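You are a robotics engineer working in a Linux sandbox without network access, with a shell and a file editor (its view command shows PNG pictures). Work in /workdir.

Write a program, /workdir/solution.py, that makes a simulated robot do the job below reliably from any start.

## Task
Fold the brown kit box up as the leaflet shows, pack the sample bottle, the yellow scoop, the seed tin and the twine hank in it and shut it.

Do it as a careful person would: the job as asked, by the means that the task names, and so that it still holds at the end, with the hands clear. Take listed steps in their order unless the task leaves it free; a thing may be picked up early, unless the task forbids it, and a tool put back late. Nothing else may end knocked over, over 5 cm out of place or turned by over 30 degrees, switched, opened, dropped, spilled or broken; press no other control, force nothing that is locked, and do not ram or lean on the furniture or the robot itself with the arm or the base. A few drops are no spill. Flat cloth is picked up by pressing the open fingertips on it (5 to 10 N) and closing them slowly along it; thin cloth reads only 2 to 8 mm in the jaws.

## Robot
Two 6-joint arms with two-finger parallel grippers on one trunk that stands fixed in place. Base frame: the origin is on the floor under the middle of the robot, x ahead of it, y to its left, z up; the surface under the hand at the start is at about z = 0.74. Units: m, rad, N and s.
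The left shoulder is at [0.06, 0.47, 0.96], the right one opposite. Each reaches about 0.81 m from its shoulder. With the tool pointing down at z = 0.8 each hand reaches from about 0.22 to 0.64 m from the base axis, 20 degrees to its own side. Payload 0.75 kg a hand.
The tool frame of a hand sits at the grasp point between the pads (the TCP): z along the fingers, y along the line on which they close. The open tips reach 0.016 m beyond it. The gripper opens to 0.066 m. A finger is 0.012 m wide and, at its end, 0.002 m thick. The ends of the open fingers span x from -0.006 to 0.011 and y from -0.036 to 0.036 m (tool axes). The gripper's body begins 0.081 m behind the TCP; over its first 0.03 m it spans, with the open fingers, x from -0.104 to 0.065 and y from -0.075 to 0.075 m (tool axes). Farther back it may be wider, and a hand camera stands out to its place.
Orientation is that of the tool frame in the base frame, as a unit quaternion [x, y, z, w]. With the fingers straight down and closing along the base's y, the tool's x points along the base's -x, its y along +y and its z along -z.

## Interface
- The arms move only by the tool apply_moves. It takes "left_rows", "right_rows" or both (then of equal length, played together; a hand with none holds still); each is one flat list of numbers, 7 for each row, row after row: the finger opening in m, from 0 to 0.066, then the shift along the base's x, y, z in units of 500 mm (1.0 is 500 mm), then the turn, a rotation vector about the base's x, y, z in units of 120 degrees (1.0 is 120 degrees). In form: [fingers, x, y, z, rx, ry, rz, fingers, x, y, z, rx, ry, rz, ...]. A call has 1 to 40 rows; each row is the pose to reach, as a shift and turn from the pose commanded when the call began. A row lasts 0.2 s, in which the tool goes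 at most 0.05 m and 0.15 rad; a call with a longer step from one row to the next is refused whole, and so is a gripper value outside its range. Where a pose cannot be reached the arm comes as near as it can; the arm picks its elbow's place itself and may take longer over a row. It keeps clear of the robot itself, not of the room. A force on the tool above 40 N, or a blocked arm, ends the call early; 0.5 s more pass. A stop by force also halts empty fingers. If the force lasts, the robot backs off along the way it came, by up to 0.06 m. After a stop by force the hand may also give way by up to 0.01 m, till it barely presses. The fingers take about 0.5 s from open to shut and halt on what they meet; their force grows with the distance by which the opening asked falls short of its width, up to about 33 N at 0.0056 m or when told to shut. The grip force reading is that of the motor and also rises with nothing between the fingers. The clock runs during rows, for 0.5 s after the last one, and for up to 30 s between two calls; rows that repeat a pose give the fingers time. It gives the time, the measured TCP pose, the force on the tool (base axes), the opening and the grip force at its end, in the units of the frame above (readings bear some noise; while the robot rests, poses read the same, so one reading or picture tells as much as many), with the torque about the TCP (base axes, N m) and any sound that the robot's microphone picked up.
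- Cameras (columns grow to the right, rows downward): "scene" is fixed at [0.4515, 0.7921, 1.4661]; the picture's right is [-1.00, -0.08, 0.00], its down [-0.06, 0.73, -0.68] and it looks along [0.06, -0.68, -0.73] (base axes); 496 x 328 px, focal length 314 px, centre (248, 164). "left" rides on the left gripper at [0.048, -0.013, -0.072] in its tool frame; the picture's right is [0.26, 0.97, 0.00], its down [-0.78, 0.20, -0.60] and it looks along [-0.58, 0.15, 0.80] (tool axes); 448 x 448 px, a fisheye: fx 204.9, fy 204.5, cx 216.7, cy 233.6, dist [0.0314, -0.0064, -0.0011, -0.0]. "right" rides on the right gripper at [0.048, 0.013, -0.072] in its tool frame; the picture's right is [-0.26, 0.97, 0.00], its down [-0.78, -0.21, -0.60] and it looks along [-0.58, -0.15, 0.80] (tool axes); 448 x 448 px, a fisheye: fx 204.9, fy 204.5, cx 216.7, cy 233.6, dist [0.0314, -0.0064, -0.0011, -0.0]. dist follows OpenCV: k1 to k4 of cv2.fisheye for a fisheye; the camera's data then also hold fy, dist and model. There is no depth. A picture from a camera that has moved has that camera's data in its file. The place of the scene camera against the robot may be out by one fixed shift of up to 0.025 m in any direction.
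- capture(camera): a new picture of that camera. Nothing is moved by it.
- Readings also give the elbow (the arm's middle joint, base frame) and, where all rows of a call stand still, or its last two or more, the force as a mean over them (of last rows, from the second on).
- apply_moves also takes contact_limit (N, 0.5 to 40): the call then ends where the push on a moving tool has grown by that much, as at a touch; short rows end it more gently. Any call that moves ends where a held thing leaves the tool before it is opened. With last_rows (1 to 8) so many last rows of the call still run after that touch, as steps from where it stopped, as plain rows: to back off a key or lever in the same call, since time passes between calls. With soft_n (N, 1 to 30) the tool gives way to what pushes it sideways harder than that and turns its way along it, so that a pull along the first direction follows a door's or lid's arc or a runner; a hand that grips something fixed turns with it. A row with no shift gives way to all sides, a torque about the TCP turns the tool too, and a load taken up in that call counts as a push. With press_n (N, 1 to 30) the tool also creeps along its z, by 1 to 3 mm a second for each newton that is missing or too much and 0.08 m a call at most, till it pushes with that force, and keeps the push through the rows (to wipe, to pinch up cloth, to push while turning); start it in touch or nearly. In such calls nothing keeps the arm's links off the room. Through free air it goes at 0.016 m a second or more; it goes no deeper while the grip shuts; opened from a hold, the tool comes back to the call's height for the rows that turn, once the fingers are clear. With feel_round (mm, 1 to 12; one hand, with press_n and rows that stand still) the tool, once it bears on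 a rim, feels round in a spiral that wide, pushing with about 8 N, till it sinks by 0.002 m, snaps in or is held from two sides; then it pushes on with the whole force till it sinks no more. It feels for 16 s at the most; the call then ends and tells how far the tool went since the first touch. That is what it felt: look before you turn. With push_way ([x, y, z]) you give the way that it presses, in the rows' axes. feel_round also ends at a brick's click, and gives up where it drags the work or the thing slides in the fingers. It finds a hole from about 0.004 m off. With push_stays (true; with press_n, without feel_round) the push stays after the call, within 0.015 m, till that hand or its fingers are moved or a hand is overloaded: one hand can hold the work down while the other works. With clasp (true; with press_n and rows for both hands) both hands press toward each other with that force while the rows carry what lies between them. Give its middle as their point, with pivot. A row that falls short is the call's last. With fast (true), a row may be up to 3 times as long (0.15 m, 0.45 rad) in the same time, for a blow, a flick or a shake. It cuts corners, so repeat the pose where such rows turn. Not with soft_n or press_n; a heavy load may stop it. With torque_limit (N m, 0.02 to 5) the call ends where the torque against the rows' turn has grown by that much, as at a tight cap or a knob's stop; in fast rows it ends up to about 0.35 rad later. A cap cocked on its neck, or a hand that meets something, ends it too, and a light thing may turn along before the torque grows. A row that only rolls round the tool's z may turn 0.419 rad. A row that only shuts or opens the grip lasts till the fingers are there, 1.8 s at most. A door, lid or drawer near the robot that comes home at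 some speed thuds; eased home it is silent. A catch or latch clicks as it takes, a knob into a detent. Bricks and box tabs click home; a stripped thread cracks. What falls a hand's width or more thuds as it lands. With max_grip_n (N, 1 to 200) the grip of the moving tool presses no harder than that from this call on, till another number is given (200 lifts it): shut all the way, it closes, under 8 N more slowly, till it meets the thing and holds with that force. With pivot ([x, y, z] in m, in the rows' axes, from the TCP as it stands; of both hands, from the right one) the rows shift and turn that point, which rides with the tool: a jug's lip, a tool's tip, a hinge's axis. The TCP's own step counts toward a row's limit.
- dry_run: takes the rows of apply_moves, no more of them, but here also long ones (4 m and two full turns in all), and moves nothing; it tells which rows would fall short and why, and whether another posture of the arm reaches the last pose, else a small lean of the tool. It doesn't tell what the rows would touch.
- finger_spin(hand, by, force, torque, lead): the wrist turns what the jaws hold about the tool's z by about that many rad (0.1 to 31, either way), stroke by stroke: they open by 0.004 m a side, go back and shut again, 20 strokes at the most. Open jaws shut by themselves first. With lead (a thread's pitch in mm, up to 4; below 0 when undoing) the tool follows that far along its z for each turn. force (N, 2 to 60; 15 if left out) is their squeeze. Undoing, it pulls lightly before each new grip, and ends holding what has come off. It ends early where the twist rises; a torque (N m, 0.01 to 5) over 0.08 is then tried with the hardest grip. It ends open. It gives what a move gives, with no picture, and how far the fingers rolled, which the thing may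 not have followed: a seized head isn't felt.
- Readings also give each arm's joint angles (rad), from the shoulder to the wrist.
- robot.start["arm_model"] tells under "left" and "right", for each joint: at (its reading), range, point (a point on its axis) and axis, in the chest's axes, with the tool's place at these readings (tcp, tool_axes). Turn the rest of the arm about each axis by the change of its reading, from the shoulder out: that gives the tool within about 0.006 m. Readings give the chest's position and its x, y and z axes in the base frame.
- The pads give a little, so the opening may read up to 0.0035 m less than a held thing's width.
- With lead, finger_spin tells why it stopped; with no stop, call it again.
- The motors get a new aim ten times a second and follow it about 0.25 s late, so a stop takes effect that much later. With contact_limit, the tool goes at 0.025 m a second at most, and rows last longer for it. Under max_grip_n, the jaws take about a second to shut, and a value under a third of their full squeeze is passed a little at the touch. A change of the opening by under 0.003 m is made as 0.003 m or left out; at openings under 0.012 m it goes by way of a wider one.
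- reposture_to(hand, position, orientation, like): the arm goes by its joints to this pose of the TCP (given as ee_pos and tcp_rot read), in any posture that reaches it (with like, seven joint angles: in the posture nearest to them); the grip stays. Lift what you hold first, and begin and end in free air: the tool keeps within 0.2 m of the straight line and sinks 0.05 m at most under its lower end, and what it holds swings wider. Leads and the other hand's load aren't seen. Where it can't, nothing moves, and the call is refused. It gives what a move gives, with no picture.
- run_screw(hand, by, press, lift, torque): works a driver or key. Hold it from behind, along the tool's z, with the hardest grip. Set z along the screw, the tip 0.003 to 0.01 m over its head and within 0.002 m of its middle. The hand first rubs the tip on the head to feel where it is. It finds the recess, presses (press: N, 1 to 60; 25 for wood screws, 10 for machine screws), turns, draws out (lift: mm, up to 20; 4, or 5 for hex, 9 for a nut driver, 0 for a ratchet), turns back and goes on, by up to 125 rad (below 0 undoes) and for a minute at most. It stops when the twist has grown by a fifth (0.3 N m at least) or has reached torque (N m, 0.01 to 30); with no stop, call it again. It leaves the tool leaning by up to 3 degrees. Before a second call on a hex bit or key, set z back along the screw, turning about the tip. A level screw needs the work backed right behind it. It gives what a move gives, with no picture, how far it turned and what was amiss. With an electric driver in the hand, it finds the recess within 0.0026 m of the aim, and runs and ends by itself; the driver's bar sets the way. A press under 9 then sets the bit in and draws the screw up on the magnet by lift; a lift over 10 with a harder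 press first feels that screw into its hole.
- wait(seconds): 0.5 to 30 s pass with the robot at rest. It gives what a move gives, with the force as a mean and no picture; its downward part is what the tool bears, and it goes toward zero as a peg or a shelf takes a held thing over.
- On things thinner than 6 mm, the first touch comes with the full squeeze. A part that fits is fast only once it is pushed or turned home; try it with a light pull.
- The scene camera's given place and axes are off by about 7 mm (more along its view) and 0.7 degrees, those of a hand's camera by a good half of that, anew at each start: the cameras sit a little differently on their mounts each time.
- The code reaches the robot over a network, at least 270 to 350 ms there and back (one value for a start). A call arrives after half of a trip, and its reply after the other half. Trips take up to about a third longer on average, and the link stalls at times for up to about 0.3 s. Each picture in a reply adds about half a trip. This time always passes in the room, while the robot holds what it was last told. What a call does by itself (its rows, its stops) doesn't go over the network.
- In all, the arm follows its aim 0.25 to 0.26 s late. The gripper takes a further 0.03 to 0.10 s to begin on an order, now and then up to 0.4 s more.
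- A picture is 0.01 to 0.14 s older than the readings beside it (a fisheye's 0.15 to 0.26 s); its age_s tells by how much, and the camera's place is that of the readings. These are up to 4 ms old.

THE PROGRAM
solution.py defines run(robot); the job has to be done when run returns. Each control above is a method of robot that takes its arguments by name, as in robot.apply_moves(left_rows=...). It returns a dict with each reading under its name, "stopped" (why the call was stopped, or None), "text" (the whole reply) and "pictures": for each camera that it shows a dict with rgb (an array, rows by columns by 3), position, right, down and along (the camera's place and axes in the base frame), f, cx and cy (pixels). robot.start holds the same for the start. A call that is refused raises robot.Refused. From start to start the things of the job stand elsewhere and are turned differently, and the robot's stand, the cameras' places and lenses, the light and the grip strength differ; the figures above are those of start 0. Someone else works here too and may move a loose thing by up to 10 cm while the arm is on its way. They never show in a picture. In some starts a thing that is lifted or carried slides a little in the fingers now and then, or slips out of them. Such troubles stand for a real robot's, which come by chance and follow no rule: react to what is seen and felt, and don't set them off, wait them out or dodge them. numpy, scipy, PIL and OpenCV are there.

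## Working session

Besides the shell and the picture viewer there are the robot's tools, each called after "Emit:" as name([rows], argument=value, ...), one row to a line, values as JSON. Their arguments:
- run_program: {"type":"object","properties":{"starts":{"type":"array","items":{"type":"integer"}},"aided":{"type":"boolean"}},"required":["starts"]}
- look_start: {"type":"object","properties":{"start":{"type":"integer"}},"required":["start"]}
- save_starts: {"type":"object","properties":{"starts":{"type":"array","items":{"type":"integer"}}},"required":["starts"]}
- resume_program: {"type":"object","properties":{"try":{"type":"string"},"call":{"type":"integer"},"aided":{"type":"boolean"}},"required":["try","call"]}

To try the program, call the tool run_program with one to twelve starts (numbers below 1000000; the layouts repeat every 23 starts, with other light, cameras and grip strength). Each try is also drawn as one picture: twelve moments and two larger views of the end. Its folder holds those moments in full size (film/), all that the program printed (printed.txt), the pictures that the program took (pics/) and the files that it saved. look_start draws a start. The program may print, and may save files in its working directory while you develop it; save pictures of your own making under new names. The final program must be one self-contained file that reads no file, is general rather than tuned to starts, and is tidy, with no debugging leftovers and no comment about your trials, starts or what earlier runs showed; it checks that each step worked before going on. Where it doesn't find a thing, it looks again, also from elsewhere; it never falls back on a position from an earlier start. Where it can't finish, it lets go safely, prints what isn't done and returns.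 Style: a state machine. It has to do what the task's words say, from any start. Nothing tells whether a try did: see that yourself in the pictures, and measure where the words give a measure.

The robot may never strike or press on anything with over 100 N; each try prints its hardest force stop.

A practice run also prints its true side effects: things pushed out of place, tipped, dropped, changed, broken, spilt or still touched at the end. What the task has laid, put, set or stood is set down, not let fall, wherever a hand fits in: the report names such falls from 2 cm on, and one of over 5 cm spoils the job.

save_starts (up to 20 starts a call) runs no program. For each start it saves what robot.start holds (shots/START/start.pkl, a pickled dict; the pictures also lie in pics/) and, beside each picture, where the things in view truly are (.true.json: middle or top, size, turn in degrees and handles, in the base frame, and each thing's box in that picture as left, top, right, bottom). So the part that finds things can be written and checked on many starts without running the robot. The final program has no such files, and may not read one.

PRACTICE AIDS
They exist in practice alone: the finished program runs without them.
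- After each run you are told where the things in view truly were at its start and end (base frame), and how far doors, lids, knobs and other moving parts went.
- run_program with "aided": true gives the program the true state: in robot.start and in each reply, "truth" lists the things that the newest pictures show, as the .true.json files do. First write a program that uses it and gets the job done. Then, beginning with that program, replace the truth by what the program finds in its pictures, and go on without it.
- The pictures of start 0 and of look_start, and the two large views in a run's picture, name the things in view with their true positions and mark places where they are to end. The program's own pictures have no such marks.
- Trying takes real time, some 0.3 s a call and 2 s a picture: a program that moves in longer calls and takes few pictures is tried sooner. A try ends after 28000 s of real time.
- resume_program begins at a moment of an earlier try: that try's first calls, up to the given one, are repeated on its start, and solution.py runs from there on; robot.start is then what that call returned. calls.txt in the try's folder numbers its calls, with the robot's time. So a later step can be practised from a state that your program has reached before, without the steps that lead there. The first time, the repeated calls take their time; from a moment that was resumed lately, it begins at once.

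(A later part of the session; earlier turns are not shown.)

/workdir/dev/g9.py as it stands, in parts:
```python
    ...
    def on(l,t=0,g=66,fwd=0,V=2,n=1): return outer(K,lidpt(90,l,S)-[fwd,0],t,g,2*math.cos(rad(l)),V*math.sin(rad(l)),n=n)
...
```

```bash
cd /workdir
cat dev/lib4.py
```

```text
import math, pickle, re
import numpy as np
import cv2
from scipy.spatial.transform import Rotation as Rot
from scipy.optimize import least_squares
from scipy.ndimage import map_coordinates,gaussian_filter
np.set_printoptions(precision=4,suppress=True,linewidth=200)
rad=math.radians
def Rx(a): c,s=math.cos(a),math.sin(a);return np.array([[1,0,0],[0,c,-s],[0,s,c]])
def Ry(a): c,s=math.cos(a),math.sin(a);return np.array([[c,0,s],[0,1,0],[-s,0,c]])
def Rz(a): c,s=math.cos(a),math.sin(a);return np.array([[c,-s,0],[s,c,0],[0,0,1]])
def rv(R): return Rot.from_matrix(R).as_rotvec()
def mat(v): return Rot.from_rotvec(v).as_matrix()
DOWN=np.diag([-1.,1.,-1.])
SH={'left':np.array([0.06,0.47,0.96]),'right':np.array([0.06,-0.47,0.96])}
SG={'left':-1,'right':1}
LO=np.array([-3.054,-1.815,0.035,-3.054,-1.832,-3.054]);HI=np.array([3.054,1.2217,3.106,3.054,2.199,3.054])
def fk(h,q):
    s=SG[h];R1=Rz(s*q[0]);R2=R1@Ry(q[1]);R3=R2@Ry(q[2]);R=R3@Rz(s*q[3])@Ry(q[4])@Rz(s*q[5])
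    e=SH[h]+R2@[0.0596,0,0.3];w=e+R3@[0,0,0.3]
    return w+R@[0,0,0.1997],R
def ik(h,p,R,near=None):
    s=SG[h];w=np.asarray(p)-0.1997*R[:,2]-SH[h]
    a1=math.atan2(w[1],w[0]);r=math.hypot(w[0],w[1]);D=math.hypot(r,w[2]);L1=0.30586
    c=(L1*L1+D*D-0.09)/(2*L1*D)
    if abs(c)>1: return None
    u=math.atan2(r,w[2])-math.acos(c);psi=math.atan2(r-L1*math.sin(u),w[2]-L1*math.cos(u))
    M=(Rz(a1)@Ry(psi)).T@R
    q5=math.acos(max(-1,min(1,M[2,2])));a4=math.atan2(M[1,2],M[0,2]);a6=math.atan2(M[2,1],-M[2,0])
    q=np.array([s*a1,u-0.1961,psi-u+0.1961,s*a4,q5,s*a6])
    if near is not None:
        best=None
        for c in (q,q*[1,1,1,1,-1,1]+[0,0,0,math.pi,0,math.pi]):
            c=near+(c-near+math.pi)%(2*math.pi)-math.pi
            if best is None or abs(c-near).sum()<abs(best-near).sum(): best=c
        q=best
    return q
KJ=np.array([105,127,225,45,88,10.]);DEAD=np.array([2.8,18.6,7,2.7,3.7,3])/1000;FRIC=np.array([.25,2.32,1.6,.09,.32,.03])
def jac(h,q):
    s=SG[h];R2=Rz(s*q[0])@Ry(q[1]);R3=R2@Ry(q[2]);R4=R3@Rz(s*q[3]);Z=(R4@Ry(q[4]))[:,2]
    e=R2@[0.0596,0,0.3];w=e+R3[:,2]*0.3;p=w+Z*0.1997;ax=np.array([[0,0,s],R2[:,1],R2[:,1],s*R3[:,2],R4[:,1],s*Z])
    return np.r_[np.cross(ax,[p,p,p-e,p-w,p-w,p-w]).T,ax.T]
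def sag(h,q):
    a,b=math.sin(q[1]),math.sin(q[1]+q[2]);return -1.4*jac(h,q)[2]/KJ+[0,0.017*a+0.0133*b,0.004*b,0,0,0]
def bias(q):
    a,b=math.sin(q[1]),math.sin(q[1]+q[2]);return np.array([0,-.66*a-.55*b,-.29*b,0,0,0])
LOGF=open('out.txt','w') if __name__!='__main__' else None
DETF=open('det.txt','w') if __name__!='__main__' else None
def det(*a): print(*a,file=DETF,flush=True)
def log(*a):
    det(*a)
    print(*a,file=LOGF,flush=True)
class Stop(Exception): pass
class Arm:
    def __init__(s,h):
        s.h=h;s.mid=np.zeros(6);s.w=np.zeros(6);s.s=np.zeros(6);s.still=np.zeros(6);s.lost=True
        s.dp=np.zeros(3);s.D=np.eye(3);s.g=0.066
class Bot:
    def __init__(s,robot,state=None):
        s.r=robot;s.pinned=None;s.last=robot.start;s.log=[];s.texts=[];s.calls=[];s.T={};s.A={h:Arm(h) for h in SH}
        for h,a in s.A.items(): s.resync(h);a.g=s.last[h+'_gripper_width']
        s.upd(robot.start);s.trk=Tracker();s.seen={}
    def upd(s,r):
        for t in r.get('truth',[]) or []: s.T[t['name'].replace('brown kit box ','')]=t
    def qm(s,h):
        q=np.array(s.last[h+'_joint angles'])[[0,1,3,4,5,6]]
        return ik(h,s.last[h+'_ee_pos'],fk(h,q)[1],q)
    def meas(s,h):
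        return np.array(s.last[h+'_ee_pos']),fk(h,np.array(s.last[h+'_joint angles'])[[0,1,3,4,5,6]])[1]
    def true(s,h):
        a=s.A[h];p,R=s.meas(h);return p+a.dp,a.D@R
    def read(s,h): return np.array(s.last.get(h+'_mean force',s.last[h+'_contact_force']))
    def felt(s,h,sign=None):
        q=s.qm(h);return s.read(h)+(np.linalg.inv(jac(h,q).T)@(FRIC*(s.A[h].s if sign is None else sign)+bias(q)))[:3]
    def guess(s,h):
        q=s.qm(h);F=s.read(h);M=np.array(s.last[h+'_moment'])-np.cross(0.1997*fk(h,q)[1][:,2],F)
        return fk(h,q-sag(h,q)-(jac(h,q).T@np.r_[F,M]+bias(q))/KJ)
    def resync(s,h):
        a=s.A[h];q=s.qm(h);a.cmd=s.guess(h);a.q=q;a.pose=s.true(h);a.s=np.zeros(6);a.w=np.zeros(6);a.lost=True
    def repost(s,h,p,R):
        a=s.A[h];q=ik(h,p-a.dp,a.D.T@R);c=fk(h,q-sag(h,q))
        s.last=s.r.reposture_to(hand=h,position=[float(x) for x in c[0]],orientation=[float(x) for x in Rot.from_matrix(c[1]).as_quat()],like=[float(x) for x in np.insert(q,2,0)])
        a.cmd=c;a.q=q;a.pose=(np.array(p,float),R);a.s=np.zeros(6);a.mid[:]=0;a.lost=False
    def expand(s,h,wps,v,w):
        a=s.A[h];p,R=a.pose;g=a.g;out=[];W=a.w
        for wp in wps:
            p1=p if wp[0] is None else np.asarray(wp[0],float);R1=R if wp[1] is None else wp[1];g1=g if len(wp)<3 or wp[2] is None else wp[2]
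            d=rv(R1@R.T);n=max(1,math.ceil(np.linalg.norm(p1-p)/v-1e-6),math.ceil(np.linalg.norm(d)/w-1e-6),wp[3] if len(wp)>3 else 1)
            W1=wp[4] if len(wp)>4 else W if wp[0] is None else np.zeros(6)
            for i in range(1,n+1): out.append((p+(p1-p)*i/n,mat(d*i/n)@R,g+(g1-g)*i/n,W+(W1-W)*i/n))
            p,R,g,W=p1,R1,g1,W1
        return out
    def move(s,v=0.024,w=0.11,opts={},adapt=False,go_on=True,**hs):
        seq={h:s.expand(h,x,v,w) for h,x in hs.items()};n=max(len(x) for x in seq.values());aims={};plan={}
        for h,x in seq.items():
            x+=[x[-1]]*(n-len(x));a=s.A[h];q=a.q;plan[h]=[]
            for p,R,g,W in x:
                q=ik(h,p-a.dp,a.D.T@R,q)
                if q is None or (q>HI).any() or (q<LO).any() or abs(q[4])<0.2: raise RuntimeError(f'unreachable {h} {p} {q}')
                plan[h].append(q)
        for h,x in seq.items():
            a=s.A[h];aims[h]=[]
            for q,(p,R,g,W) in zip(plan[h],x):
                dq=q-a.q;a.still=np.where(abs(dq)<0.0005,a.still+1,0);a.s=np.clip(a.s+dq/0.002,-1,1)
                if np.linalg.norm(W[:3])>1: a.s=np.where(a.still>1,a.s*0.3,a.s)
                a.q=q;aims[h].append(fk(h,q-a.mid-sag(h,q)+DEAD*a.s+jac(h,q).T@W/KJ)+(g,))
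            a.pose=x[-1][:2];a.g=x[-1][2];a.w=x[-1][3]
        i=0;rows={h:[] for h in seq};prev={h:s.A[h].cmd for h in seq}
        for k in range(n):
            m=max(max(np.linalg.norm(aims[h][k][0]-prev[h][0])/0.048,np.linalg.norm(rv(aims[h][k][1]@prev[h][1].T))/0.145) for h in seq);m=max(1,math.ceil(m))
            for h in seq:
                p,R,g=aims[h][k];p0,R0=prev[h][:2];d=rv(R@R0.T)
                rows[h]+=[(p0+(p-p0)*j/m,mat(d*j/m)@R0,g) for j in range(1,m+1)];prev[h]=aims[h][k]
        n=len(next(iter(rows.values())))
        while i<n:
            k=min(n,i+40)
            for h,x in rows.items():
                for j in range(i,k):
                    if np.linalg.norm(rv(x[j][1]@s.A[h].cmd[1].T))>2.6: k=j;break
            arg={}
            for h,x in rows.items():
                p0,R0=s.A[h].cmd;r=[]
                for p,R,g in x[i:k]: r+=[min(0.066,max(0.,float(g)))]+list(map(float,(p-p0)/0.5))+list(map(float,rv(R@R0.T)/rad(120)))
                arg[h+'_rows']=r
            s.last=s.r.apply_moves(**arg,**opts)
            for h,x in rows.items(): s.A[h].cmd=x[k-1][:2]
            for l in s.last['text'].split('\n'):
                if not l.startswith(('clock','left_','right_','chest','left joints','right joints','stops so')): (det if 'held thing' in l else log)('  !',l[11:70] if l.startswith('stopped') else l[:150],k-i)
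            if s.last['stopped']:
                keep={h:(s.A[h].pose,s.A[h].q,s.A[h].w) for h in seq}
                for h in seq: s.resync(h)
                if not('held thing' in s.last['text'] and go_on):
                    det(s.last['text'].split('\n')[0:2],[l for l in s.last['text'].split('\n') if 'stopped' in l or 'contact' in l])
                    if s.pinned and 'right' not in seq:
                        s.resync('right');w=s.pinned;s.pinned=None;s.move(right=[w[:3]+(3,w[4]),(None,None,None,2)]);s.pinned=w;det('repinned',s.read('right'))
                    return False
                for h in seq: s.A[h].pose,s.A[h].q,s.A[h].w=keep[h]
                j=int(re.search(r'stopped in row (\d+)',s.last['text']).group(1));i=min(i+j,n-1)
                while max(max(np.linalg.norm(rows[h][i][0]-s.A[h].cmd[0])/0.048,np.linalg.norm(rv(rows[h][i][1]@s.A[h].cmd[1].T))/0.145) for h in seq)>1:
                    for h in seq: (p,R,g),(p0,R0)=rows[h][i],s.A[h].cmd;rows[h].insert(i,((p+p0)/2,mat(rv(R@R0.T)/2)@R0,g))
                    n+=1
                continue
            i=k
            for h in seq:
                a=s.A[h];p,R=s.guess(h);m=s.meas(h);off=np.linalg.norm(p-a.cmd[0])*1000,np.linalg.norm(rv(R@a.cmd[1].T))*1000
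                s.texts.append((s.last['clock'],h,np.round(off),np.round([np.linalg.norm(m[0]-a.cmd[0])*1000,np.linalg.norm(rv(m[1]@a.cmd[1].T))*1000]),s.last['text']))
        for h in seq:
            a=s.A[h];e=s.qm(h)-a.q
            s.calls.append(dict(h=h,q=a.q.copy(),e=e,s=a.s.copy(),aim=a.q-a.mid+DEAD*a.s,adapt=adapt,F=s.last.get(h+'_mean force')))
            if adapt: a.mid=0.5*a.mid+0.5*(a.mid+e)*(1 if a.lost else 0.7)
        return True
    def cap(s,c,tag=''):
        r=s.r.capture(camera=c);s.texts.append((r.get('clock'),c,None,None,r['text']));s.upd(r);pic=r['pictures'][c]
        s.log.append(dict(cam=c,tag=tag,pic=pic,truth=r.get('truth'),last={k:v for k,v in s.last.items() if k not in('pictures','truth','text')}))
        return pic
    def save(s): pickle.dump(s.log,open('log.pkl','wb'));pickle.dump(s.calls,open('calls.pkl','wb'));pickle.dump(s.texts,open('texts.pkl','wb'))
    def st(s,h,tag=''):
        p,R=s.true(h);c,C=s.A[h].pose
        log(tag,h[0],'z',p[2].round(4),'err',((p-c)*1000).round(1),np.degrees(rv(R@C.T)).round(1),'F',np.array(s.last.get(h+'_mean force',s.last[h+'_contact_force'])).round(0),'g',s.last[h+'_gripper_width'],s.last[h+'_grasp_force'])
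    def angles(s):
        b=s.T['brown kit box']
        log('   box',b['centre'],b['yaw'],b['tilt'],{''.join(x[0] for x in n.split()):t['now'] for n,t in s.T.items() if 'now' in t and abs(t['now'])>0.5})
    def frame(s):
        c,R=s.trk.box();return c/1000,R
def project(pic,P,pose=None):
    C=np.array([pic['right'],pic['down'],pic['along']]);o=pic['position']
    if pose is not None: o,C=pose[0],pose[1].T
    X=(np.asarray(P)-o)@C.T
    if 'dist' in pic:
        r=np.hypot(X[...,0],X[...,1]);th=np.arctan2(r,X[...,2]);k=pic['dist'];t2=th*th
        s=th*(1+t2*(k[0]+t2*(k[1]+t2*(k[2]+t2*k[3]))))/np.maximum(r,1e-9)
        return np.stack([pic['f']*X[...,0]*s+pic['cx'],pic['fy']*X[...,1]*s+pic['cy']],-1)
    return np.stack([pic['f']*X[...,0]/X[...,2]+pic['cx'],pic['f']*X[...,1]/X[...,2]+pic['cy']],-1)
FINGER=np.array([[[1.4,-59.8,16],[9.8,-33,16],[-0.4,-33,16],[-36.4,-46.1,16]],[[1.7,68.9,16],[9.8,33,16],[-0.4,33,16],[-32.1,53.8,16]]])/1000
def mountfit(B,h,pic):
    p,R=B.meas(h);o=R.T@(pic['position']-p);C=R.T@np.array([pic['right'],pic['down'],pic['along']]).T
    P=[];N=[];F=[];sg=np.array([1,-SG[h],1]);half=B.last[h+'_gripper_width']/2
    for f in (0,1):
        m=FINGER[f]*sg;m[:,1]-=np.sign(m[1,1])*(0.033-half);cen=m.mean(0)
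        for a,b,ts in ((m[1],m[0],np.arange(1.5,12,1)),(m[1],m[2],np.arange(2,8.5,0.6)),(m[2],m[3],np.arange(2,14,1.2))):
            d=(b-a)/np.linalg.norm(b-a);n=np.array([d[1],-d[0],0]);n*=np.sign(n@(a-cen))
            for t in ts: P.append(a+d*t/1000);N.append(n);F.append(d)
    P=np.array(P);N=np.array(N);F=np.array(F);S=pic['rgb'].astype(float).sum(2);I=gaussian_filter(np.log(S+30),0.6);S=gaussian_filter(S,0.5)
    pr=lambda X,d:project(pic,X,(o+d,C));u=pr(P,0);t=pr(P+F*5e-4,0)-u;n=np.c_[t[:,1],-t[:,0]];n/=np.linalg.norm(n,axis=1)[:,None];n*=np.sign((n*(pr(P+N*5e-4,0)-u)).sum(1))[:,None]
    g=lambda I,q:map_coordinates(I,[q[...,1],q[...,0]],order=1)
    a=np.arange(-9,9.1,1.0)/1000;ds=np.stack(np.meshgrid(a,a,a*1.6),-1).reshape(-1,3)@C.T;u=project(pic,P-ds[:,None],(o,C))
    sc=np.clip(g(I,u+2.5*n)-g(I,u-2.5*n),-.5,.7).mean(1)+np.clip(g(I,u+n)-g(I,u-n),-.5,.7).mean(1);d=ds[sc.argmax()]
    for i in range(3):
        s=np.arange(-3,3.01,.25);u=pr(P,d);w=np.maximum(np.gradient(g(S,u[:,None]+n[:,None]*s[:,None]),axis=1),0)**2+1e-9;E=u+n*((w*s).sum(1)/w.sum(1))[:,None]
        r=least_squares(lambda x:((pr(P,x/1000)-E)*n).sum(1),d*1000,loss='cauchy',f_scale=0.5);d=r.x/1000
    B.A[h].mount=d;det('mount',h,(d*1000).round(1),sc.max().round(2),np.median(abs(r.fun)).round(2))
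class Crease:
    def __init__(s,c,Rb,at,out,cam):
        s.o=c+Rb@np.array([at[0],at[1],0])/1000;s.ex=Rb@np.array([out[0],out[1],0.]);s.xt=Rb@np.array([cam[0],cam[1],0.])
    def pose(s,x,z,tilt,g,gc=None,side=-1,N=0,n=1,T=0,on=None):
        t=rad(tilt);Z=s.ex*math.sin(t)-np.array([0,0,math.cos(t)]);u=s.ex*math.cos(t)+np.array([0,0,math.sin(t)])
        R=np.array([s.xt,np.cross(Z,s.xt),Z]).T
        arm=(side*u*g/2+16*Z+4.7*s.xt)/1000;F=np.array([0,0,-N])-T*s.ex
        return s.o+(s.ex*x+np.array([0,0,z]))/1000-arm,R,(g if gc is None else gc)/1000,n,np.r_[F,np.cross(arm if on is None else arm+(on-side)*u*g/2000,F)]
    def tips(s,B,h):
        p,R=B.true(h);g=B.last[h+'_gripper_width'];out=[]
        for k in (1,-1):
            t=p+R@[0.0047,k*g/2,0.016]-s.o;out.append([round(float(t@s.ex*1000),1),round(float(t[2]*1000),1)])
        return sorted(out)
    def tilt(s,B,h):
        Z=B.true(h)[1][:,2];return math.degrees(math.atan2(Z@s.ex,-Z[2]))
```

```bash
cd /workdir && cat dev/exp.py dev/g1.py; grep -n "def outer" -A4 dev/g3.py
```

```text
HOLD=(None,None,None,2)
def grip(B,h): return round(B.last[h+'_gripper_width']*1000,1),B.last[h+'_grasp_force']
def short(n): return n[:2]+n[-1] if n[-1] in 'LR' else n[:3]
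def look(B,h,tag='',aid=True):
    pic=B.cap(h,str(tag));a=B.A[h];T=B.trk;p,R=B.meas(h)
    if not hasattr(a,'mount'): mountfit(B,h,pic)
    if h in B.seen:
        p0,R0=B.seen[h];d=np.linalg.norm(p-p0)/0.05+np.linalg.norm(rv(R@R0.T))/0.3;T.loosen(HAND[h],np.array([1,1,1,.5,.5,.5])*min(0.5+d,3))
    B.seen[h]=(p,R);b=B.T['brown kit box'];t=1+b['tilt']
    for i,v,sd in ((0,b['centre'][0]*1000,1),(1,b['centre'][1]*1000,1),(5,b['yaw'],.5)): T.set(i,v,sd)
    T.set(2,b['centre'][2]*1000-1.5 if b['centre'][2]>0.7425 else 740,.2 if b['centre'][2]<0.7425 else 1);T.set(3,0,b['tilt']+.1);T.set(4,0,b['tilt']+.1)
    for n,w in TRUTH.items():
        if w in B.T: T.set(n,B.T[w]['now'],.5)
    v=View(pic,p,R,a.mount);q=T.update([(h,v)]);B.log[-1].update(x=T.x.copy(),mount=a.mount,pR=(p,R))
    old=(a.dp,a.D);a.dp,a.D=T.hand(h);a.pose=(a.pose[0]+a.dp-old[0],a.D@old[1].T@a.pose[1])
    return q
def state(B):
    b=B.T['brown kit box']
    return f"box {int(b['centre'][0]*1000)},{int(b['centre'][1]*1000)},{int(b['centre'][2]*1000)-741} {int(b['yaw'])} t{b['tilt']} "+' '.join(f"{short(n)}={B.T[w]['now']}" for n,w in TRUTH.items() if w in B.T and abs(B.T[w]['now'])>0.9 and (B.T[w]['now']!=B.said.get(n) or 0)) + (B.said.update({n:B.T[w]['now'] for n,w in TRUTH.items() if w in B.T}) or '')
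def rep(B,h,K,tag,cal=False):
    if cal: q=look(B,h,tag)
    else: B.cap(h,str(tag))
    (det if tag in('top','drag') else log)(tag,K.tips(B,h) if K else '',force(B,h,K),'g',*grip(B,h),state(B),(q[0],round(q[1],2)) if cal else '')
def crease(B,at,out,cam):
    return Crease(*B.frame(),at,out,cam)
def run(robot):
    B=Bot(robot);B.said={}
    try: job(B)
    except Exception:
        import traceback;log(traceback.format_exc()[-500:])
    B.save()
def straddle(K,L,a,th,beta,sq=0,N=0,n=1,side=-1):
    t,b=rad(th),rad(beta);e=(L-a)*math.sin(b)-3*math.cos(b);g=(L-a)*math.cos(b)+3*math.sin(b)-0.05*e
    x,z=a*math.cos(t)-1.5*math.sin(t),1.5+a*math.sin(t)+1.5*math.cos(t)
    if side>0: return K.pose(x+g*math.cos(t-b),z+g*math.sin(t-b),th-beta,g-sq,side=1,n=n)
    return K.pose(x,z,th-beta,g,g-sq,N=N,n=n)

FLAPS={'sideR':((101.5,0),(1,0),43.5),'sideL':((-101.5,0),(-1,0),43.5),'inner':((0,-109.5),(0,-1),46.5),'flap':((0,232.5),(0,1),35),'wingR':((96.6,185),(1,0),33.4),'wingL':((-96.6,185),(-1,0),33.4)}
def angle(B,n): return (B.T[TRUTH[n]]['now'] if TRUTH[n] in B.T else B.trk.angle(n))+(angle(B,'top') if n=='inner' else 0)
def pick_cam(B,h,at,out,poses):
    best=None
    for s in (1,-1):
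        cam=(-out[1]*s,out[0]*s);K=crease(B,at,out,cam);q=B.A[h].q;cost=0
        for a in poses:
            q1=ik(h,*K.pose(*a)[:2])
            if q1 is None or (q1>HI-.08).any() or (q1<LO+.08).any() or q1[4]<0.3: cost=1e9;break
            cost+=abs(q1-q).max()+0.5*abs(q1[5]);q=q1
        if best is None or cost<best[0]: best=(cost,cam)
    return best[1] if best[0]<1e8 else None
def travel(B,h,p,R,g):
    a=B.A[h];z=max(p[2],a.pose[0][2],0.825)
    if a.lost: B.move(**{h:[(np.r_[a.pose[0][:2],z],None)]});B.repost(h,np.r_[p[:2],z],R)
    q0=ik(h,np.r_[a.pose[0][:2],z]-a.dp,a.D.T@a.pose[1],a.q);q1=ik(h,np.r_[p[:2],z]-a.dp,a.D.T@R)
    n=max(1,int(abs(q1-q0).max()/0.3));way=[(np.r_[a.pose[0][:2],z],None)]
    for i in range(1,n+1):
        P,Q=fk(h,q0+(q1-q0)*i/n);way.append((np.r_[(P+a.dp)[:2],z],a.D@Q,g))
    B.move(v=0.045,w=0.14,adapt=True,**{h:way+[(p,R,g),HOLD]})
def bite(L,d,th,e):
    x=L*math.cos(rad(th))+d+1.5*math.sin(rad(th));y=L*math.sin(rad(th))-1.5-1.5*math.cos(rad(th));r=math.hypot(x,y)
    return math.degrees(math.atan2(y,x)-math.asin(e/r)),math.sqrt(r*r-e*e)
def force(B,h,K=None):
    F=B.felt(h)
    if K: F=[F@K.ex,F@K.xt,F[2]]
    return f'{np.linalg.norm(B.read(h)):.0f}:'+','.join(f'{x:.0f}' for x in F)
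def lever(B,h,name,cam,N=14,top=54):
    at,out,L=FLAPS[name];K=crease(B,at,out,cam)
    travel(B,h,*K.pose(L+3,20,-2,66,side=1)[:3]);look(B,h,'hover');K=crease(B,at,out,cam);th0=angle(B,name)
    if th0>19: return th0
    xe=L*math.cos(rad(th0))+1.5*math.sin(rad(th0));d=66-xe-2.5;t=-2.0;e=max(0,L*math.sin(rad(th0))-0.7)
    B.move(v=0.008,**{h:[K.pose(-d,10,t,66),K.pose(-d,3,t,66),K.pose(-d,3,t,66,N=N,T=1,n=3),HOLD]});t0=K.tilt(B,h)
    look(B,h,'down');K=crease(B,at,out,cam);tp=K.tips(B,h);t1=K.tilt(B,h);K.o=K.o+[0,0,(tp[0][1]-3)/1000]
    r=K.o[:2]-SH[h][:2];psi=math.degrees(math.acos(unit(r)@K.ex[:2]));d=-tp[0][0];g=66-max(0,tp[1][0]-xe-2.5);ps=[]
    for i in range(4):
        g-=5.3 if i==0 else 3.1
        B.move(**{h:[K.pose(-d,3,t,B.A[h].g*1000,N=N,T=2,n=2),K.pose(-d,3,t,d+xe,g,N=N,T=2),HOLD]});w,f=grip(B,h);ps.append((w,f,round(K.tilt(B,h),1)));d=min(d,w-xe+1)
        if f>6: break
        t+=0.5
    out=[];off=t+2.6-0.6;th=th0
    if f>4:
        for stop in (th0+15,top):
            way=[]
            while th<stop:
                th+=2.5 if stop<top else 4;t,gc=bite(L,d,th,e)
                if gc-g<(3.4 if th<th0+4 else 4.4): g-=3.1;d-=0.3
                way.append(K.pose(-d,3,t+off,gc,g,N=N,T=min(7,2+(th-th0))))
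            ok=B.move(**{h:way+[HOLD]});B.cap(h);out.append((round(angle(B,name)),grip(B,h)[1],force(B,h)))
            if grip(B,h)[1]<2 or not ok: break
    t=K.tilt(B,h);w=grip(B,h)[0]
    B.move(**{h:[K.pose(-d,3,t,w,w+3,N=3,n=2),K.pose(-d,5,t,min(w+8,66),n=2),K.pose(-d,20,max(t-10,0),66,n=2),K.pose(-d,45,0,66),HOLD]});look(B,h,'free')
    log(f'{name} psi{psi:.0f} r{np.linalg.norm(r):.2f} from {th0:.1f} t {t0:.1f}/{t1:.1f}',tp,ps,out,'->',round(angle(B,name),1));return angle(B,name)
def W(B,p): c,Rb=B.frame();return c+Rb@np.array(p,float)/1000
def drag(B,h,at,to):
  for i in range(2):
    c,Rb=B.frame();d=np.r_[np.array(to)-c[:2],0]
    if np.linalg.norm(d)<0.014: return
    cam=pick_cam(B,h,at,(1,0),[(0,3,0,40)]);K=crease(B,at,(1,0),cam)
    travel(B,h,*K.pose(0,15,0,40,side=0)[:3]);a=[K.pose(0,3,0,40,side=0),K.pose(0,3,0,40,side=0,N=6,n=2)];K.o=K.o+d+unit(d)*0.008
    B.move(v=0.016,**{h:a+[K.pose(0,3,0,40,side=0,N=6),HOLD]});det('   lag',K.tips(B,h));K.o=K.o-unit(d)*0.008
    B.move(**{h:[K.pose(0,3,0,40,side=0,n=2),K.pose(0,60,0,66,side=0),HOLD]});rep(B,h,None,'drag',1)
def twist(B,h,name,cam,tilt=54,N=2):
    at,out,L=FLAPS[name];K=crease(B,at,out,cam);th=angle(B,name);t0=max(th-48,-25);be=th-t0;xe=L*math.cos(rad(th))+1
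    a=L-27
    while 1.5+a*math.sin(rad(th))+1.5+((L-a)*math.cos(rad(be))+2)*math.sin(rad(t0))<2.5: a+=0.5
    travel(B,h,*K.pose(xe+5,L*math.sin(rad(th))+8,t0,40,side=1)[:3]);look(B,h,'above');K=crease(B,at,out,cam);a2=max(a,L-23)
    way=[K.pose(xe+3,4,t0,40,side=1),straddle(K,L,a,th,be,-12,side=1),straddle(K,L,a,th,be,n=2)]+[straddle(K,L,a+1,th+k,be) for k in (10,20,30)]
    B.move(v=0.009,**{h:way+[HOLD]});rep(B,h,K,'   in')
    way=[straddle(K,L,a2,t+b,b,sq,N=N) for t,b,sq in ((t0+35,58,1),(t0+39,66,2),(t0+43,74,3),(t0+49,82,4),(36,88,6),(tilt,90,8))]
    B.move(w=0.09,**{h:way+[HOLD]});rep(B,h,K,'   twist')
    B.move(w=0.12,**{h:[straddle(K,L,a2,t+90,90,8,N=1) for t in (40,25,10)]+[K.pose(0,a2+2,0,20,side=0,n=2),K.pose(0,70,0,40,side=0),HOLD]});rep(B,h,None,'   free',1)
def two(B,I,O,sign,N=0,gc=None,n=1):
    """Tips at I and O (box mm)."""
    I,O=W(B,I),W(B,O);g=np.linalg.norm(O-I);y=(O-I)/g;Z=unit(-UP+y*y[2]);y=y*sign;R=np.array([np.cross(y,Z),y,Z]).T
    p=(I+O)/2-R@[0.0047,0,0.016];F=np.array([0,0,-N])
    return p,R,g if gc is None else gc/1000,n,np.r_[F,np.cross(I-p,F)]
def ear(B,h,sx,sy,N=10):
    P=np.array([24,29.]);loc=lambda q,z:(sx*(101.5-q[0]),sy*(63.3-q[1]),z)
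    path=[(-21,-14),(-9,-20),(6,-22),(20,-14),(28,-2),(31,12),(29.5,22.5)];best=None
    for sign in (1,-1):
        qs=[ik(h,*two(B,loc(P,3),loc(q,6),sign)[:2]) for q in path]
        if any(q is None for q in qs): continue
        cost=max(abs(q[5]) for q in qs)+10*max(abs(a-b).max()>2 for a,b in zip(qs,qs[1:]))
        if best is None or cost<best[0]: best=(cost,sign)
    sign=best[1];pose=lambda q,z,up=0,**k:two(B,loc(P,3+up),loc(q,z+up),sign,**k)
    travel(B,h,*pose(path[0],7,52)[:3]);rep(B,h,None,'ear',1)
    zs=[3+np.linalg.norm(P-q)*0.07 for q in path]
    B.move(v=0.012,**{h:[pose(path[0],7,52),pose(path[0],7),pose(path[0],7,N=N,n=2)]+[pose(q,z,N=N,n=2) for q,z in zip(path[1:5],zs[1:])]+[HOLD]});rep(B,h,None,'   90')
    B.move(**{h:[pose(q,z,N=N,n=2) for q,z in zip(path[5:],zs[5:])]+[pose(path[-1],zs[-1],N=N,gc=2,n=2),HOLD]});rep(B,h,None,'   in')
    B.move(**{h:[pose(path[5],zs[5],N=N,n=2),pose(path[4],zs[4],N=N,n=2),pose(path[3],zs[3],N=4,n=2),pose(path[3],zs[3],3,n=2),pose(path[3],zs[3],60),HOLD]});rep(B,h,None,'   free',1)
def raise_flap(B,h,name,**k):
    at,out,L=FLAPS[name];cam=pick_cam(B,h,at,out,[(-20,30,0,66),(-20,3,45,60),(15,10,-20,20),(-15,15,54,5)])
    for i in range(4):
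        if lever(B,h,name,cam)>19: break
    twist(B,h,name,cam,**k)
def wake(B,h='left'):
    B.cap('scene');B.repost('right',np.array([0.35,-0.3,0.95]),DOWN);B.repost(h,np.array([0.42,0.25,0.93]),DOWN);rep(B,h,None,'top',1)
def slanted(p,tilt,N=0,up=0,g=0.03,n=1,turn=0):
    """The right hand leaning toward its shoulder, its tips on p."""
    u=Rz(rad(turn))@unit((p-SH['right'])*[1,1,0]);t=rad(tilt);Z=u*math.sin(t)-UP*math.cos(t);X=-u*math.cos(t)-UP*math.sin(t);R=np.array([X,np.cross(Z,X),Z]).T
    arm=R@[0.0098,0,0.016];F=np.array([0,0,-N]);return p+UP*up-arm,R,g,n,np.r_[F,np.cross(arm,F)]
slanted0=slanted
def pin(B,at,N=20,tilt=38,g=0.03):
    slanted=lambda *a,**k:slanted0(*a,g=g,**k);h='right';p=W(B,at);B.repost(h,*slanted(p,tilt,up=0.07)[:2]);B.move(right=[slanted(p,tilt,up=0.04),HOLD]);q=look(B,h,'pin');p=W(B,at)
    B.move(v=0.012,right=[slanted(p,tilt,up=0.04),slanted(p,tilt),slanted(p,tilt,N,n=4),(None,None,None,3)]);B.pinned=slanted(p,tilt,N);log('pin',q,((B.true(h)[0]-B.A[h].pose[0])*1000).round(),force(B,h),f'r{np.linalg.norm((p-SH[h])[:2]):.2f}');return p
def unpin(B,p,tilt=38,g=0.03):
    slanted=lambda *a,**k:slanted0(*a,g=g,**k);B.pinned=None;B.move(right=[slanted(p,tilt,n=4),slanted(p,tilt,up=0.09),HOLD])
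def rolled(K,F,A,T0,s,t,N=0,sq=0,up=0,n=1,T=0):
    I=np.array([0,1.5])+43*dirn(F)+7*dirn(F+T0)+s*dirn(F+A)+1.5*dirn(F+A-90);g=(1.5-dirn(F-90)@(I-[0,1.5]))/(dirn(F-90)@dirn(t))
    return K.pose(I[0],I[1]+up,t,min(g,66),min(max(g-sq,0),66),N=N,n=n,T=T)
def push(K,u,z,t,g,H=0,n=1):
    p,R,g,n,w=K.pose(u,z,t,g,side=1,n=n);F=-K.ex*H;return p,R,g,n,np.r_[F,np.cross(K.o+K.ex*u/1000+UP*z/1000-p,F)]
def roll_over(B,h='left'):
    at,out,_=SPOTS['front'];cam=pick_cam(B,h,at,out,[(-10,75,0,60),(-25,45,-20,40),(-8,14,0,10)]);K=crease(B,at,out,cam);F=angle(B,'front');S=Flap(B,'front');T0=min(S.rest[0],90);A=sum(S.rest)
    x=S.outline(F)[:,0].max();travel(B,h,*push(K,x+7,88,0,66)[:3]);look(B,h,'roll');K=crease(B,at,out,cam);B.said={};log('roll',state(B))
    arc=[push(K,S.outline(f)[:,0].max(),43*math.sin(rad(f))-10,0,66,np.interp(f,[F,F+15],[1,6])) for f in np.linspace(F,86,6)];T1=lambda a:max(T0,np.interp(a,[140,180],[5,85]))
    for tag,way in (('0',[push(K,x+7,43*math.sin(rad(F))-10,0,66)]+arc),('a',[push(K,4,33,-33,66,6),rolled(K,87,A,T0,34,-30,0,0,up=2,n=3,T=6)]),
        ('b',[rolled(K,88,100,T1(100),34,-20,4,0,n=3,T=5),rolled(K,89,125,T1(125),33,-10,9,1,n=4,T=4)]),('c',[rolled(K,90,150,T1(150),33,-3,8,3,n=4,T=2)]),('d',[rolled(K,90,178,T1(178),32,3,6,6,n=5,T=1)]),('e',[rolled(K,90,180,90,32,3,10,10,n=3)])):
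        ok=B.move(v=0.008,**{h:way+[HOLD]});rep(B,h,K,tag)
        if not ok: break
    p,R=B.true(h);g=grip(B,h)[0]/1000+0.016;B.move(**{h:[(p,R,min(g,0.066),4),(p+UP*0.06,R),HOLD]});rep(B,h,None,'free',1);B.cap('scene')
def place(B,to,yaw):
    for i in range(3):
        y0=B.trk.x[5];d=(yaw-y0+180)%360-180
        if abs(d)<6 and abs(complex(*B.frame()[0][:2])-to)<0.015: return
        for c,a in [(to,y0+d),(to,y0+d-360*np.sign(d))]+[(complex(x,y),y0+e/2) for e in (d,d-360*np.sign(d)) for x in (0.44,0.40,0.48) for y in (0.36,0.32,0.40)]:
            plan=carry_plan(B,c,a)
            if plan: break
        carry(B,*plan)
def job(B):
    h='left';wake(B);c,Rb=B.frame();sides=sorted(('sideR','sideL'),key=lambda n:-max(ease(complex(x,c[1]),B.trk.x[5],n)-abs(x-c[0])*3 for x in np.arange(0.35,0.5,0.01)))
    for i,n in enumerate(sides):
        arrange(B,[n],i>0)
        if not do_fold(B,n): return
    place(B,0.45+0.37j,155);log(state(B),B.last['clock']);p=pin(B,(0,222,3));ear(B,'fearR');ear(B,'fearL')
    if do_fold(B,'inner') and do_fold(B,'front'): roll_over(B)
    unpin(B,p)
1:def outer(K,O,t,g,H=0,V=0,gc=None,n=1,at=1):
2-    p,R,g_,n,w=K.pose(O[0],O[1],t,g,gc,side=1,n=n);F=-K.ex*H-UP*V;q=np.array(O)-(1-at)*g*dirn(t)
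3-    return p,R,g_,n,np.r_[F,np.cross(K.o+K.ex*q[0]/1000+UP*q[1]/1000-p,F)]
4-def chain(F,T,I,s):
5-    ridge=np.array([0,1.5])+43*dirn(F)+7*dirn(F+T);return ridge+s*dirn(F+T+I)+1.5*dirn(F+T+I-90)
```

```bash
cd /workdir && cat dev/f5.py
```

```text
FLAT=-2.3;DWELL=0;GROOVE=999
def kept(th): return max(0,0.63*th-8.7)
def dirn(a): return np.array([math.cos(rad(a)),math.sin(rad(a))])
class Flap:
    """A panel seen along its crease: u outward, z up, in mm."""
    def __init__(s,B,name):
        s.name=name;s.at,s.out,s.L=SPOTS[name];s.rest=(B.trk.angle('top'),B.trk.angle('inner'))
    def outline(s,th):
        a,b=s.rest;links={'front':[(43,th),(7,th+a),(0.1,th+a+b)]}.get(s.name,[(s.L,th)]);p=np.array([0,1.5]);pts=[]
        for l,a in links: pts+=[p+x*dirn(a)+1.5*dirn(a-90) for x in np.linspace(0,l,int(l)+2)];p=p+l*dirn(a)
        return np.array(pts)
    def corner(s,th): return s.outline(th)[-1]
    def kept(s,th): return kept(th)
    def gap(s,d,th,t):
        r=s.outline(th)-[-d,3];u=r@dirn(t);up=r@dirn(t+90)>-0.3;up[-1]=True
        return u[up].max()
    def lean(s,d,th,e):
        r=s.outline(min(th,110))-[-d,3];x,z=r[-1];a,b=s.outline(th)[-10]-[-d,3]
        t=math.degrees(math.atan2(z,x)-math.asin(min(e/math.hypot(x,z),1)))+max(0,th-110)*0.6
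        return min(t,50,max(12,math.degrees(math.atan2(b,a))) if th>100 else 50)
def settle(B,h):
    if np.linalg.norm(B.true(h)[0]-B.A[h].pose[0])>0.011: log('  ! off');p,R=B.A[h].pose;B.resync(h);B.move(**{h:[(p,R),HOLD]})
#        squeeze, lifts from (<2, <6, more), set for a full fold, end, need, farthest inner tip
RECIPE={'sid':(12,(28,45,58),19,140,72,26),'win':(12,(28,45,58),5,164,86,38),'fla':(17,(28,45,58),9,168,88,40),'inn':(14,(38,52,66),19,142,58,23),'fro':(16,(40,50,60),12,88,33,26)}
CYC=10
def fold(B,h,name,cam,N=14,TT=4):
    flat=FLAT-0.7;redo=0;S=Flap(B,name);at,out=S.at,S.out;K=crease(B,at,out,cam);th0=angle(B,name);P,lifts,ripe,end,need,far=RECIPE[name[:3]]
    room=lambda th:min(63.3-S.outline(min(th,90))[:,0].max(),far if name!='inner' or th<GROOVE else 0.5);high=lambda th:(62 if name=='front' else 0)+max(25,S.corner(th)[1]+12)
    D=room(th0);D0=min(D,60-max(chain(th0,*S.rest,39.5)[0],0)) if name=='front' else D;travel(B,h,*K.pose(-D0,high(th0),flat,66)[:3]);look(B,h,'hover');K=crease(B,at,out,cam)
    if D0<D: B.move(v=0.012,**{h:[K.pose(-D0,high(th0),flat,66),K.pose(-D0,9+43*math.sin(rad(th0))/2,flat,66),K.pose(-D,8,flat,66,T=2,n=4)]})
    r=K.o[:2]-SH[h][:2];line=f'{name} psi{math.degrees(math.acos(unit(r)@K.ex[:2])):.0f} r{np.linalg.norm(r):.2f}';det(line);way=[];t0=B.last['clock']
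    for cycle in range(CYC):
        groove=name=='inner' and D<2;zt=3+groove*7*math.sin(rad(S.rest[0]));B.move(v=0.008,**{h:way+[K.pose(-D,zt,flat,66),K.pose(-D,zt,flat,66,N=N*(0.5 if groove else 1),n=2,T=-4*groove),(None,None,None,3)]});f0=force(B,h,K);c0=K.o.copy()
        look(B,h,'down');K=crease(B,at,out,cam);tp=K.tips(B,h);slid=(K.o-c0)@K.ex*1000;th0=angle(B,name);d=-tp[0][0];t=flat;line+=f' {th0:.0f}';S=Flap(B,name)
        if abs(tp[0][1]-zt)>5 or d<(5 if name!='inner' else -4):
            line+=' miss';det('  miss',tp);D=room(th0);way=[K.pose(-D,high(th0),flat,66,n=4)];continue
        K.o=K.o+[0,0,(tp[0][1]-3)/1000]
        xe=S.outline(min(th0,90))[:,0].max();e=S.corner(th0)[1];g=min(d+xe,63.5)+0.3;ps=[];soft=th0>=12
        if not soft:
            for i in range(5):
                g-=3.1
                B.move(**{h:[K.pose(-d,3,t,d+xe,g,N=N,T=TT),HOLD]});w,f=grip(B,h);ps.append(f);det('      bite',round(t,2),round(K.tilt(B,h),2),K.tips(B,h),w,f,force(B,h,K))
                if f>(min(P-2,9.5) if th0<2 else 4): break
                t+=0.45 if f<5 else 0.15
            d=min(d,w-xe+1+f/15)
            if th0<2 and redo<4 and (ps[0]>5.5 or len(ps)>4):
                redo+=1;flat=flat-1.0 if ps[0]>5.5 else t-1.1;line+=f' ({flat:.1f})';way=[K.pose(-d,3,t,w,w+2,n=2),K.pose(-d,9,flat,w,w+2),K.pose(-D,9,flat,66,n=2)];continue
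        else: g=grip(B,h)[0]
        full=th0>ripe;line+=f" {'Z' if full else 'A' if th0<2 else 'B'}"
        top=end if full else lifts[int(th0>=2)+int(th0>=6)] if name!='inner' else min(96,42+th0*2.8);th=th0-2.5*soft;up=[];off=t-S.lean(d,th0,e) if th0<60 else 0
        while th<top:
            th=min(top,th+(2.5 if th<min(th0+25,50) else 4.5 if th<70 else 7));t=S.lean(d,th,e)+off*max(0,1-(th-th0)/70) if th0<60 else min(flat+(th-th0),S.lean(d,th,0))
            G=S.gap(d,th,t);sq=np.interp(th,[20,60,100],[P/4.5,P/6.5,2.5])+(3 if th<65 or name=='front' else 0)
            if G-g<sq: g-=max(3.1,sq-(G-g));d-=0.5*(th<70)
            up.append((th,t,G,(-d,3,t,G,max(g,0),-1,N,1,-4 if groove else np.interp(th,[0,60,130,160],[TT,max(5,TT*0.7),5,1]))))
        ok=True;cuts=[0]+[i for i in range(1,len(up)-2) if int(up[i][1]/17)>int(up[i-1][1]/17) and up[i][0]>45 and full]+[len(up)]
        for i,j in zip(cuts,cuts[1:]):
            rows=[K.pose(*u[3]) for u in up[i:j]];ok=B.move(opts=dict(max_grip_n=P),**{h:rows[:1]+[HOLD]*int(soft and i==0)+rows[1:]+[HOLD]*int(full and j==len(up))})
            if not ok: break
            e=B.true(h)[0]+B.true(h)[1]@[0.0047,0,0.016]-B.A[h].pose[0]-B.A[h].pose[1]@[0.0047,0,0.016];K.o=K.o+np.clip(e,-0.004,0.004)*0.8;det('     seg',round(up[j-1][0]),(np.array([e@K.ex,e@K.xt,e[2]])*1000).round(1),force(B,h,K),grip(B,h))
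        DWELL and B.r.wait(seconds=DWELL);B.cap(h,name);a=(round(angle(B,name)),[round(angle(B,k)) for k in ('top','fearR','fearL')]*(name in('inner','front')),grip(B,h),force(B,h,K),K.tips(B,h)[0],round(K.tilt(B,h)));way=[];low=S.kept(top)
        line+=f'>{a[0]:.0f}'+'!'*int(a[0]<top-12)
        if ok:
            for th,t,G,_ in up[-2::-1]:
                if th<low-2: break
                if th<70 and len(way)%2==0 and th>low+8: way.append(None);continue
                if G-g>np.interp(th-low,[0,15],[4.5,5.5]): g+=max(3.1,G-g-3)
                way.append(K.pose(-d,3,t,G,g,N=N*0.65,T=min(2,(th-low)/4)))
            way=[w for w in way if w]
        else: t=K.tilt(B,h);G=grip(B,h)[0]
        way+=[K.pose(-d,3,t,G,min(66,G+5),N=N/3,n=2)]
        det(f'  {th0:.1f} I{tp[0]} s{slid:.0f} {f0}',ps,'->',top,*a,'' if ok else 'STOP')
        if full:
            G=min(66,d+max(0,S.outline(low)[:,0].max())+12);t=max(low-90,flat)
            B.move(opts=dict(max_grip_n=200),**{h:way+[K.pose(-d,6,t,G,n=2),K.pose(-d,max(62,S.corner(low)[1]+15+35*(name=='front')),0,G),HOLD]});look(B,h,'free');th0=angle(B,name);way=[];K=crease(B,at,out,cam);D=room(th0)
            if th0>=need: break
            way=[K.pose(-D,max(58,high(th0)),flat,66,n=3)]
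        else:
            B.move(opts=dict(max_grip_n=200),**{h:way+[K.pose(-d,6,max(flat,t-6),66,n=2),K.pose(-d,8,flat,66,n=2),HOLD]});settle(B,h);look(B,h,'up');K=crease(B,at,out,cam);th0=angle(B,name);S=Flap(B,name);D=room(th0);way=[K.pose(-D,8+5*(D<2),flat,66,n=2)]
    else: B.move(**{h:way+[K.pose(-D,62,0,66)]})
    log(line,f'= {th0:.0f} in {B.last["clock"]-t0:.0f}s');return th0>=need
def hull(B):
    fr=panel_frames(B.trk.x[ANG]);return np.concatenate([np.c_[np.array(PANELS[n][3]),np.zeros(len(PANELS[n][3]))]@fr[0][k].T+fr[1][k] for k,n in enumerate(NAMES)])[:,:2]/1000
SPOTS=dict(FLAPS,inner=((0,-116.5),(0,-1),39.5),front=((0,-66.5),(0,-1),46),fearR=((90,-55),None,0),fearL=((-90,-55),None,0),bearR=((90,55),None,0),bearL=((-90,55),None,0))
def ease(c,yaw,name):
    """How well the left arm works at this panel, for boxes at c turned by yaw: under 0 it cannot."""
    at,out,L=SPOTS[name];z=np.exp(1j*np.radians(yaw));p=c+z*complex(*at)/1000;u=p-complex(*SH['left'][:2]);r=abs(u)
    m=[(r-0.30)/0.09,(0.56-r)/0.07,(p.real-0.31)/0.02,(0.545-p.imag)/0.02]
    if out:
        ex=z*complex(*out);psi=np.degrees(abs(np.angle(ex/u)));e=p+ex*(L+4)/1000;w=p-ex*0.17
        m+=[(psi-36)/25,(e.real-0.305)/0.015,(0.545-e.imag)/0.015,(0.575-abs(w-complex(*SH['left'][:2])))/0.06,(w.real-0.27)/0.03,(abs(w-complex(*SH['left'][:2]))-0.24)/0.05,(0.66-w.real)/0.03,0.3+(165-psi)/45]
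        if name=='front': m+=[(125-psi)/25]
    return np.minimum(np.min(m,0),1)
def arrange(B,names,turn=True):
    c,Rb=B.frame();c0=complex(*c[:2]);y0=B.trk.x[5]
    if min(ease(c0,y0,n) for n in names[:1+(names[0]=='inner')])>(0.45 if turn else 0.15): return
    X,Y,A=np.meshgrid(np.arange(0.33,0.56,0.01),np.arange(0.16,0.52,0.01),y0+(np.arange(-175,176,5.) if turn else np.zeros(1)),indexing='ij');C=(X+1j*Y).ravel();A=A.ravel()
    H=hull(B);P=C[:,None]+np.exp(1j*np.radians(A))[:,None]*(H[:,0]+1j*H[:,1]);now=c0+np.exp(1j*rad(y0))*(H[:,0]+1j*H[:,1])
    ok=(P.imag.min(1)>min(0.14,now.imag.min() if not turn else 1))&(P.real.max(1)<0.665)&(P.real.min(1)>0.2);score=0;run=np.ones(len(C),bool)
    for i,n in enumerate(names):
        e=ease(C,A,n);run&=e>(0.55 if i else 0.1);score=score+run*((0.3+e)*(2 if i==0 else 0.6))
    score=np.where(ok,score-abs(A-y0)/300-abs(C-c0)*2,-9)
    for k in np.argsort(-score)[:600:3]:
        plan=carry_plan(B,C[k],A[k]) if turn else 1
        if plan: break
    det('arrange',names[0],np.round(C[k],2),round(A[k]),[round(float(ease(C[k],A[k],n)),1) for n in names])
    if turn: carry(B,*plan)
    else: drag(B,'left',(0,0),(C[k].real,C[k].imag))
def carry_plan(B,to,yaw,h='left'):
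    c,Rb=B.frame();c0=complex(*c[:2]);y0=B.trk.x[5];best=None;n=max(2,int(abs(yaw-y0)/12),int(abs(to-c0)/0.03));H=hull(B);H=H[:,0]+1j*H[:,1];path=[]
    for f in np.linspace(0,1,n+1):
        a=y0+(yaw-y0)*f;z=np.exp(1j*rad(a));mid=(c0+np.exp(1j*rad(y0))*0.05j)*(1-f)+(to+np.exp(1j*rad(yaw))*0.05j)*f;p=mid-z*0.05j;P=p+z*H
        if 0<f<1: p+=1j*max(0,min(0.14,(c0+np.exp(1j*rad(y0))*H).imag.min())-P.imag.min())-max(0,P.real.max()-0.665)
        path.append((np.array([p.real,p.imag,0.74]),Rz(rad(a))))
    for name in ('sideR','sideL'):
        th=angle(B,name);at,out,L=FLAPS[name];at=(at[0],25)
        if th<60: continue
        for s in (1,-1):
            pose=lambda fr,a,g,up=0,at=at,out=out,s=s,th=th:Crease(*fr,at,out,(0,s)).pose(a*math.cos(rad(th)),1.5+a*math.sin(rad(th))+up,(th-90)*0.7,g,side=0)[:3]
            qs=[ik(h,*pose(path[0],62,0)[:2])]+[ik(h,*pose(fr,20,0)[:2]) for fr in path]+[ik(h,*pose(path[-1],62,0)[:2])]
            if any(q is None for q in qs): continue
            qs=np.unwrap(qs,axis=0);cost=abs(qs[:,5]).max()+0.3*abs(qs[0]-B.A[h].q).max()
            if (qs>HI-.1).any() or (qs<LO+.1).any() or qs[:,4].min()<0.32 or min(pose(fr,20,0)[0][0] for fr in path)<0.28: continue
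            if best is None or cost<best[0]: best=(cost,pose)
    return best and (best[1],path)
def carry(B,pose,path,h='left'):
    travel(B,h,*pose(B.frame(),58,36));look(B,h,'carry');fr=B.frame()
    B.move(v=0.012,**{h:[pose(fr,20,36),pose(fr,20,0)+(3,),HOLD]});w=grip(B,h)
    B.move(v=0.02,w=0.1,**{h:[pose(fr,20,0,4)]+[pose(f,20,0,4) for f in path[1:]]+[pose(path[-1],20,0,1)+(3,),pose(path[-1],20,36,1)+(3,),pose(path[-1],60,36),HOLD]});look(B,h,'carried')
    det('  carried',w,state(B),f't={B.last["clock"]:.0f}')
def do_fold(B,name,**k):
    h='left';at,out,L=SPOTS[name];cam=pick_cam(B,h,at,out,[(-20,30,0,66),(-20,3,15,60),(-20,3,30,60),(-25,3,50,20)]);return fold(B,h,name,cam,**k)
def ear(B,name,N=15,h='left'):
    sx,sy=np.sign(SPOTS[name][0]);P=np.array([12,33.]);loc=lambda q,z:(sx*(101.5-q[0]),sy*(63.3-q[1]),z)
    path=[(-36,-8),(-24,-19),(-9,-24),(6,-23),(20,-14),(28,-2),(29,8),(28.5,14)];best=None
    for sign in (1,-1):
        qs=[ik(h,*two(B,loc(P,3),loc(q,6),sign)[:2]) for q in path]
        if any(q is None for q in qs): continue
        cost=max(abs(q[5]) for q in qs)+10*max(abs(a-b).max()>2 for a,b in zip(qs,qs[1:]))
        if best is None or cost<best[0]: best=(cost,sign)
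    sign=best[1];pose=lambda q,z,up=0,**k:two(B,loc(P,3+up),loc(q,z+up),sign,**k);t0=B.last['clock']
    travel(B,h,*pose(path[0],7,52)[:3]);look(B,h,'ear');y0=B.trk.x[5];zs=[3+np.linalg.norm(P-q)*0.07 for q in path]
    B.move(v=0.012,**{h:[pose(path[0],7,52),pose(path[0],7),pose(path[0],7,N=N,n=2)]+[pose(q,z,N=N,n=2) for q,z in zip(path[1:],zs[1:])]+[HOLD]});B.cap(h,name);a=angle(B,name),grip(B,h),force(B,h)
    B.move(**{h:[pose(path[k],zs[k],N=N,n=2) for k in (6,5)]+[pose(path[4],zs[4],N=N,n=2),pose((12,-24),7,N=4,n=2),pose((12,-24),7,3,n=2),pose((12,-24),7,60),HOLD]});look(B,h,'free')
    log(name,*a,'=',angle(B,name),f'turned {B.trk.x[5]-y0:.0f} in {B.last["clock"]-t0:.0f}s')
```

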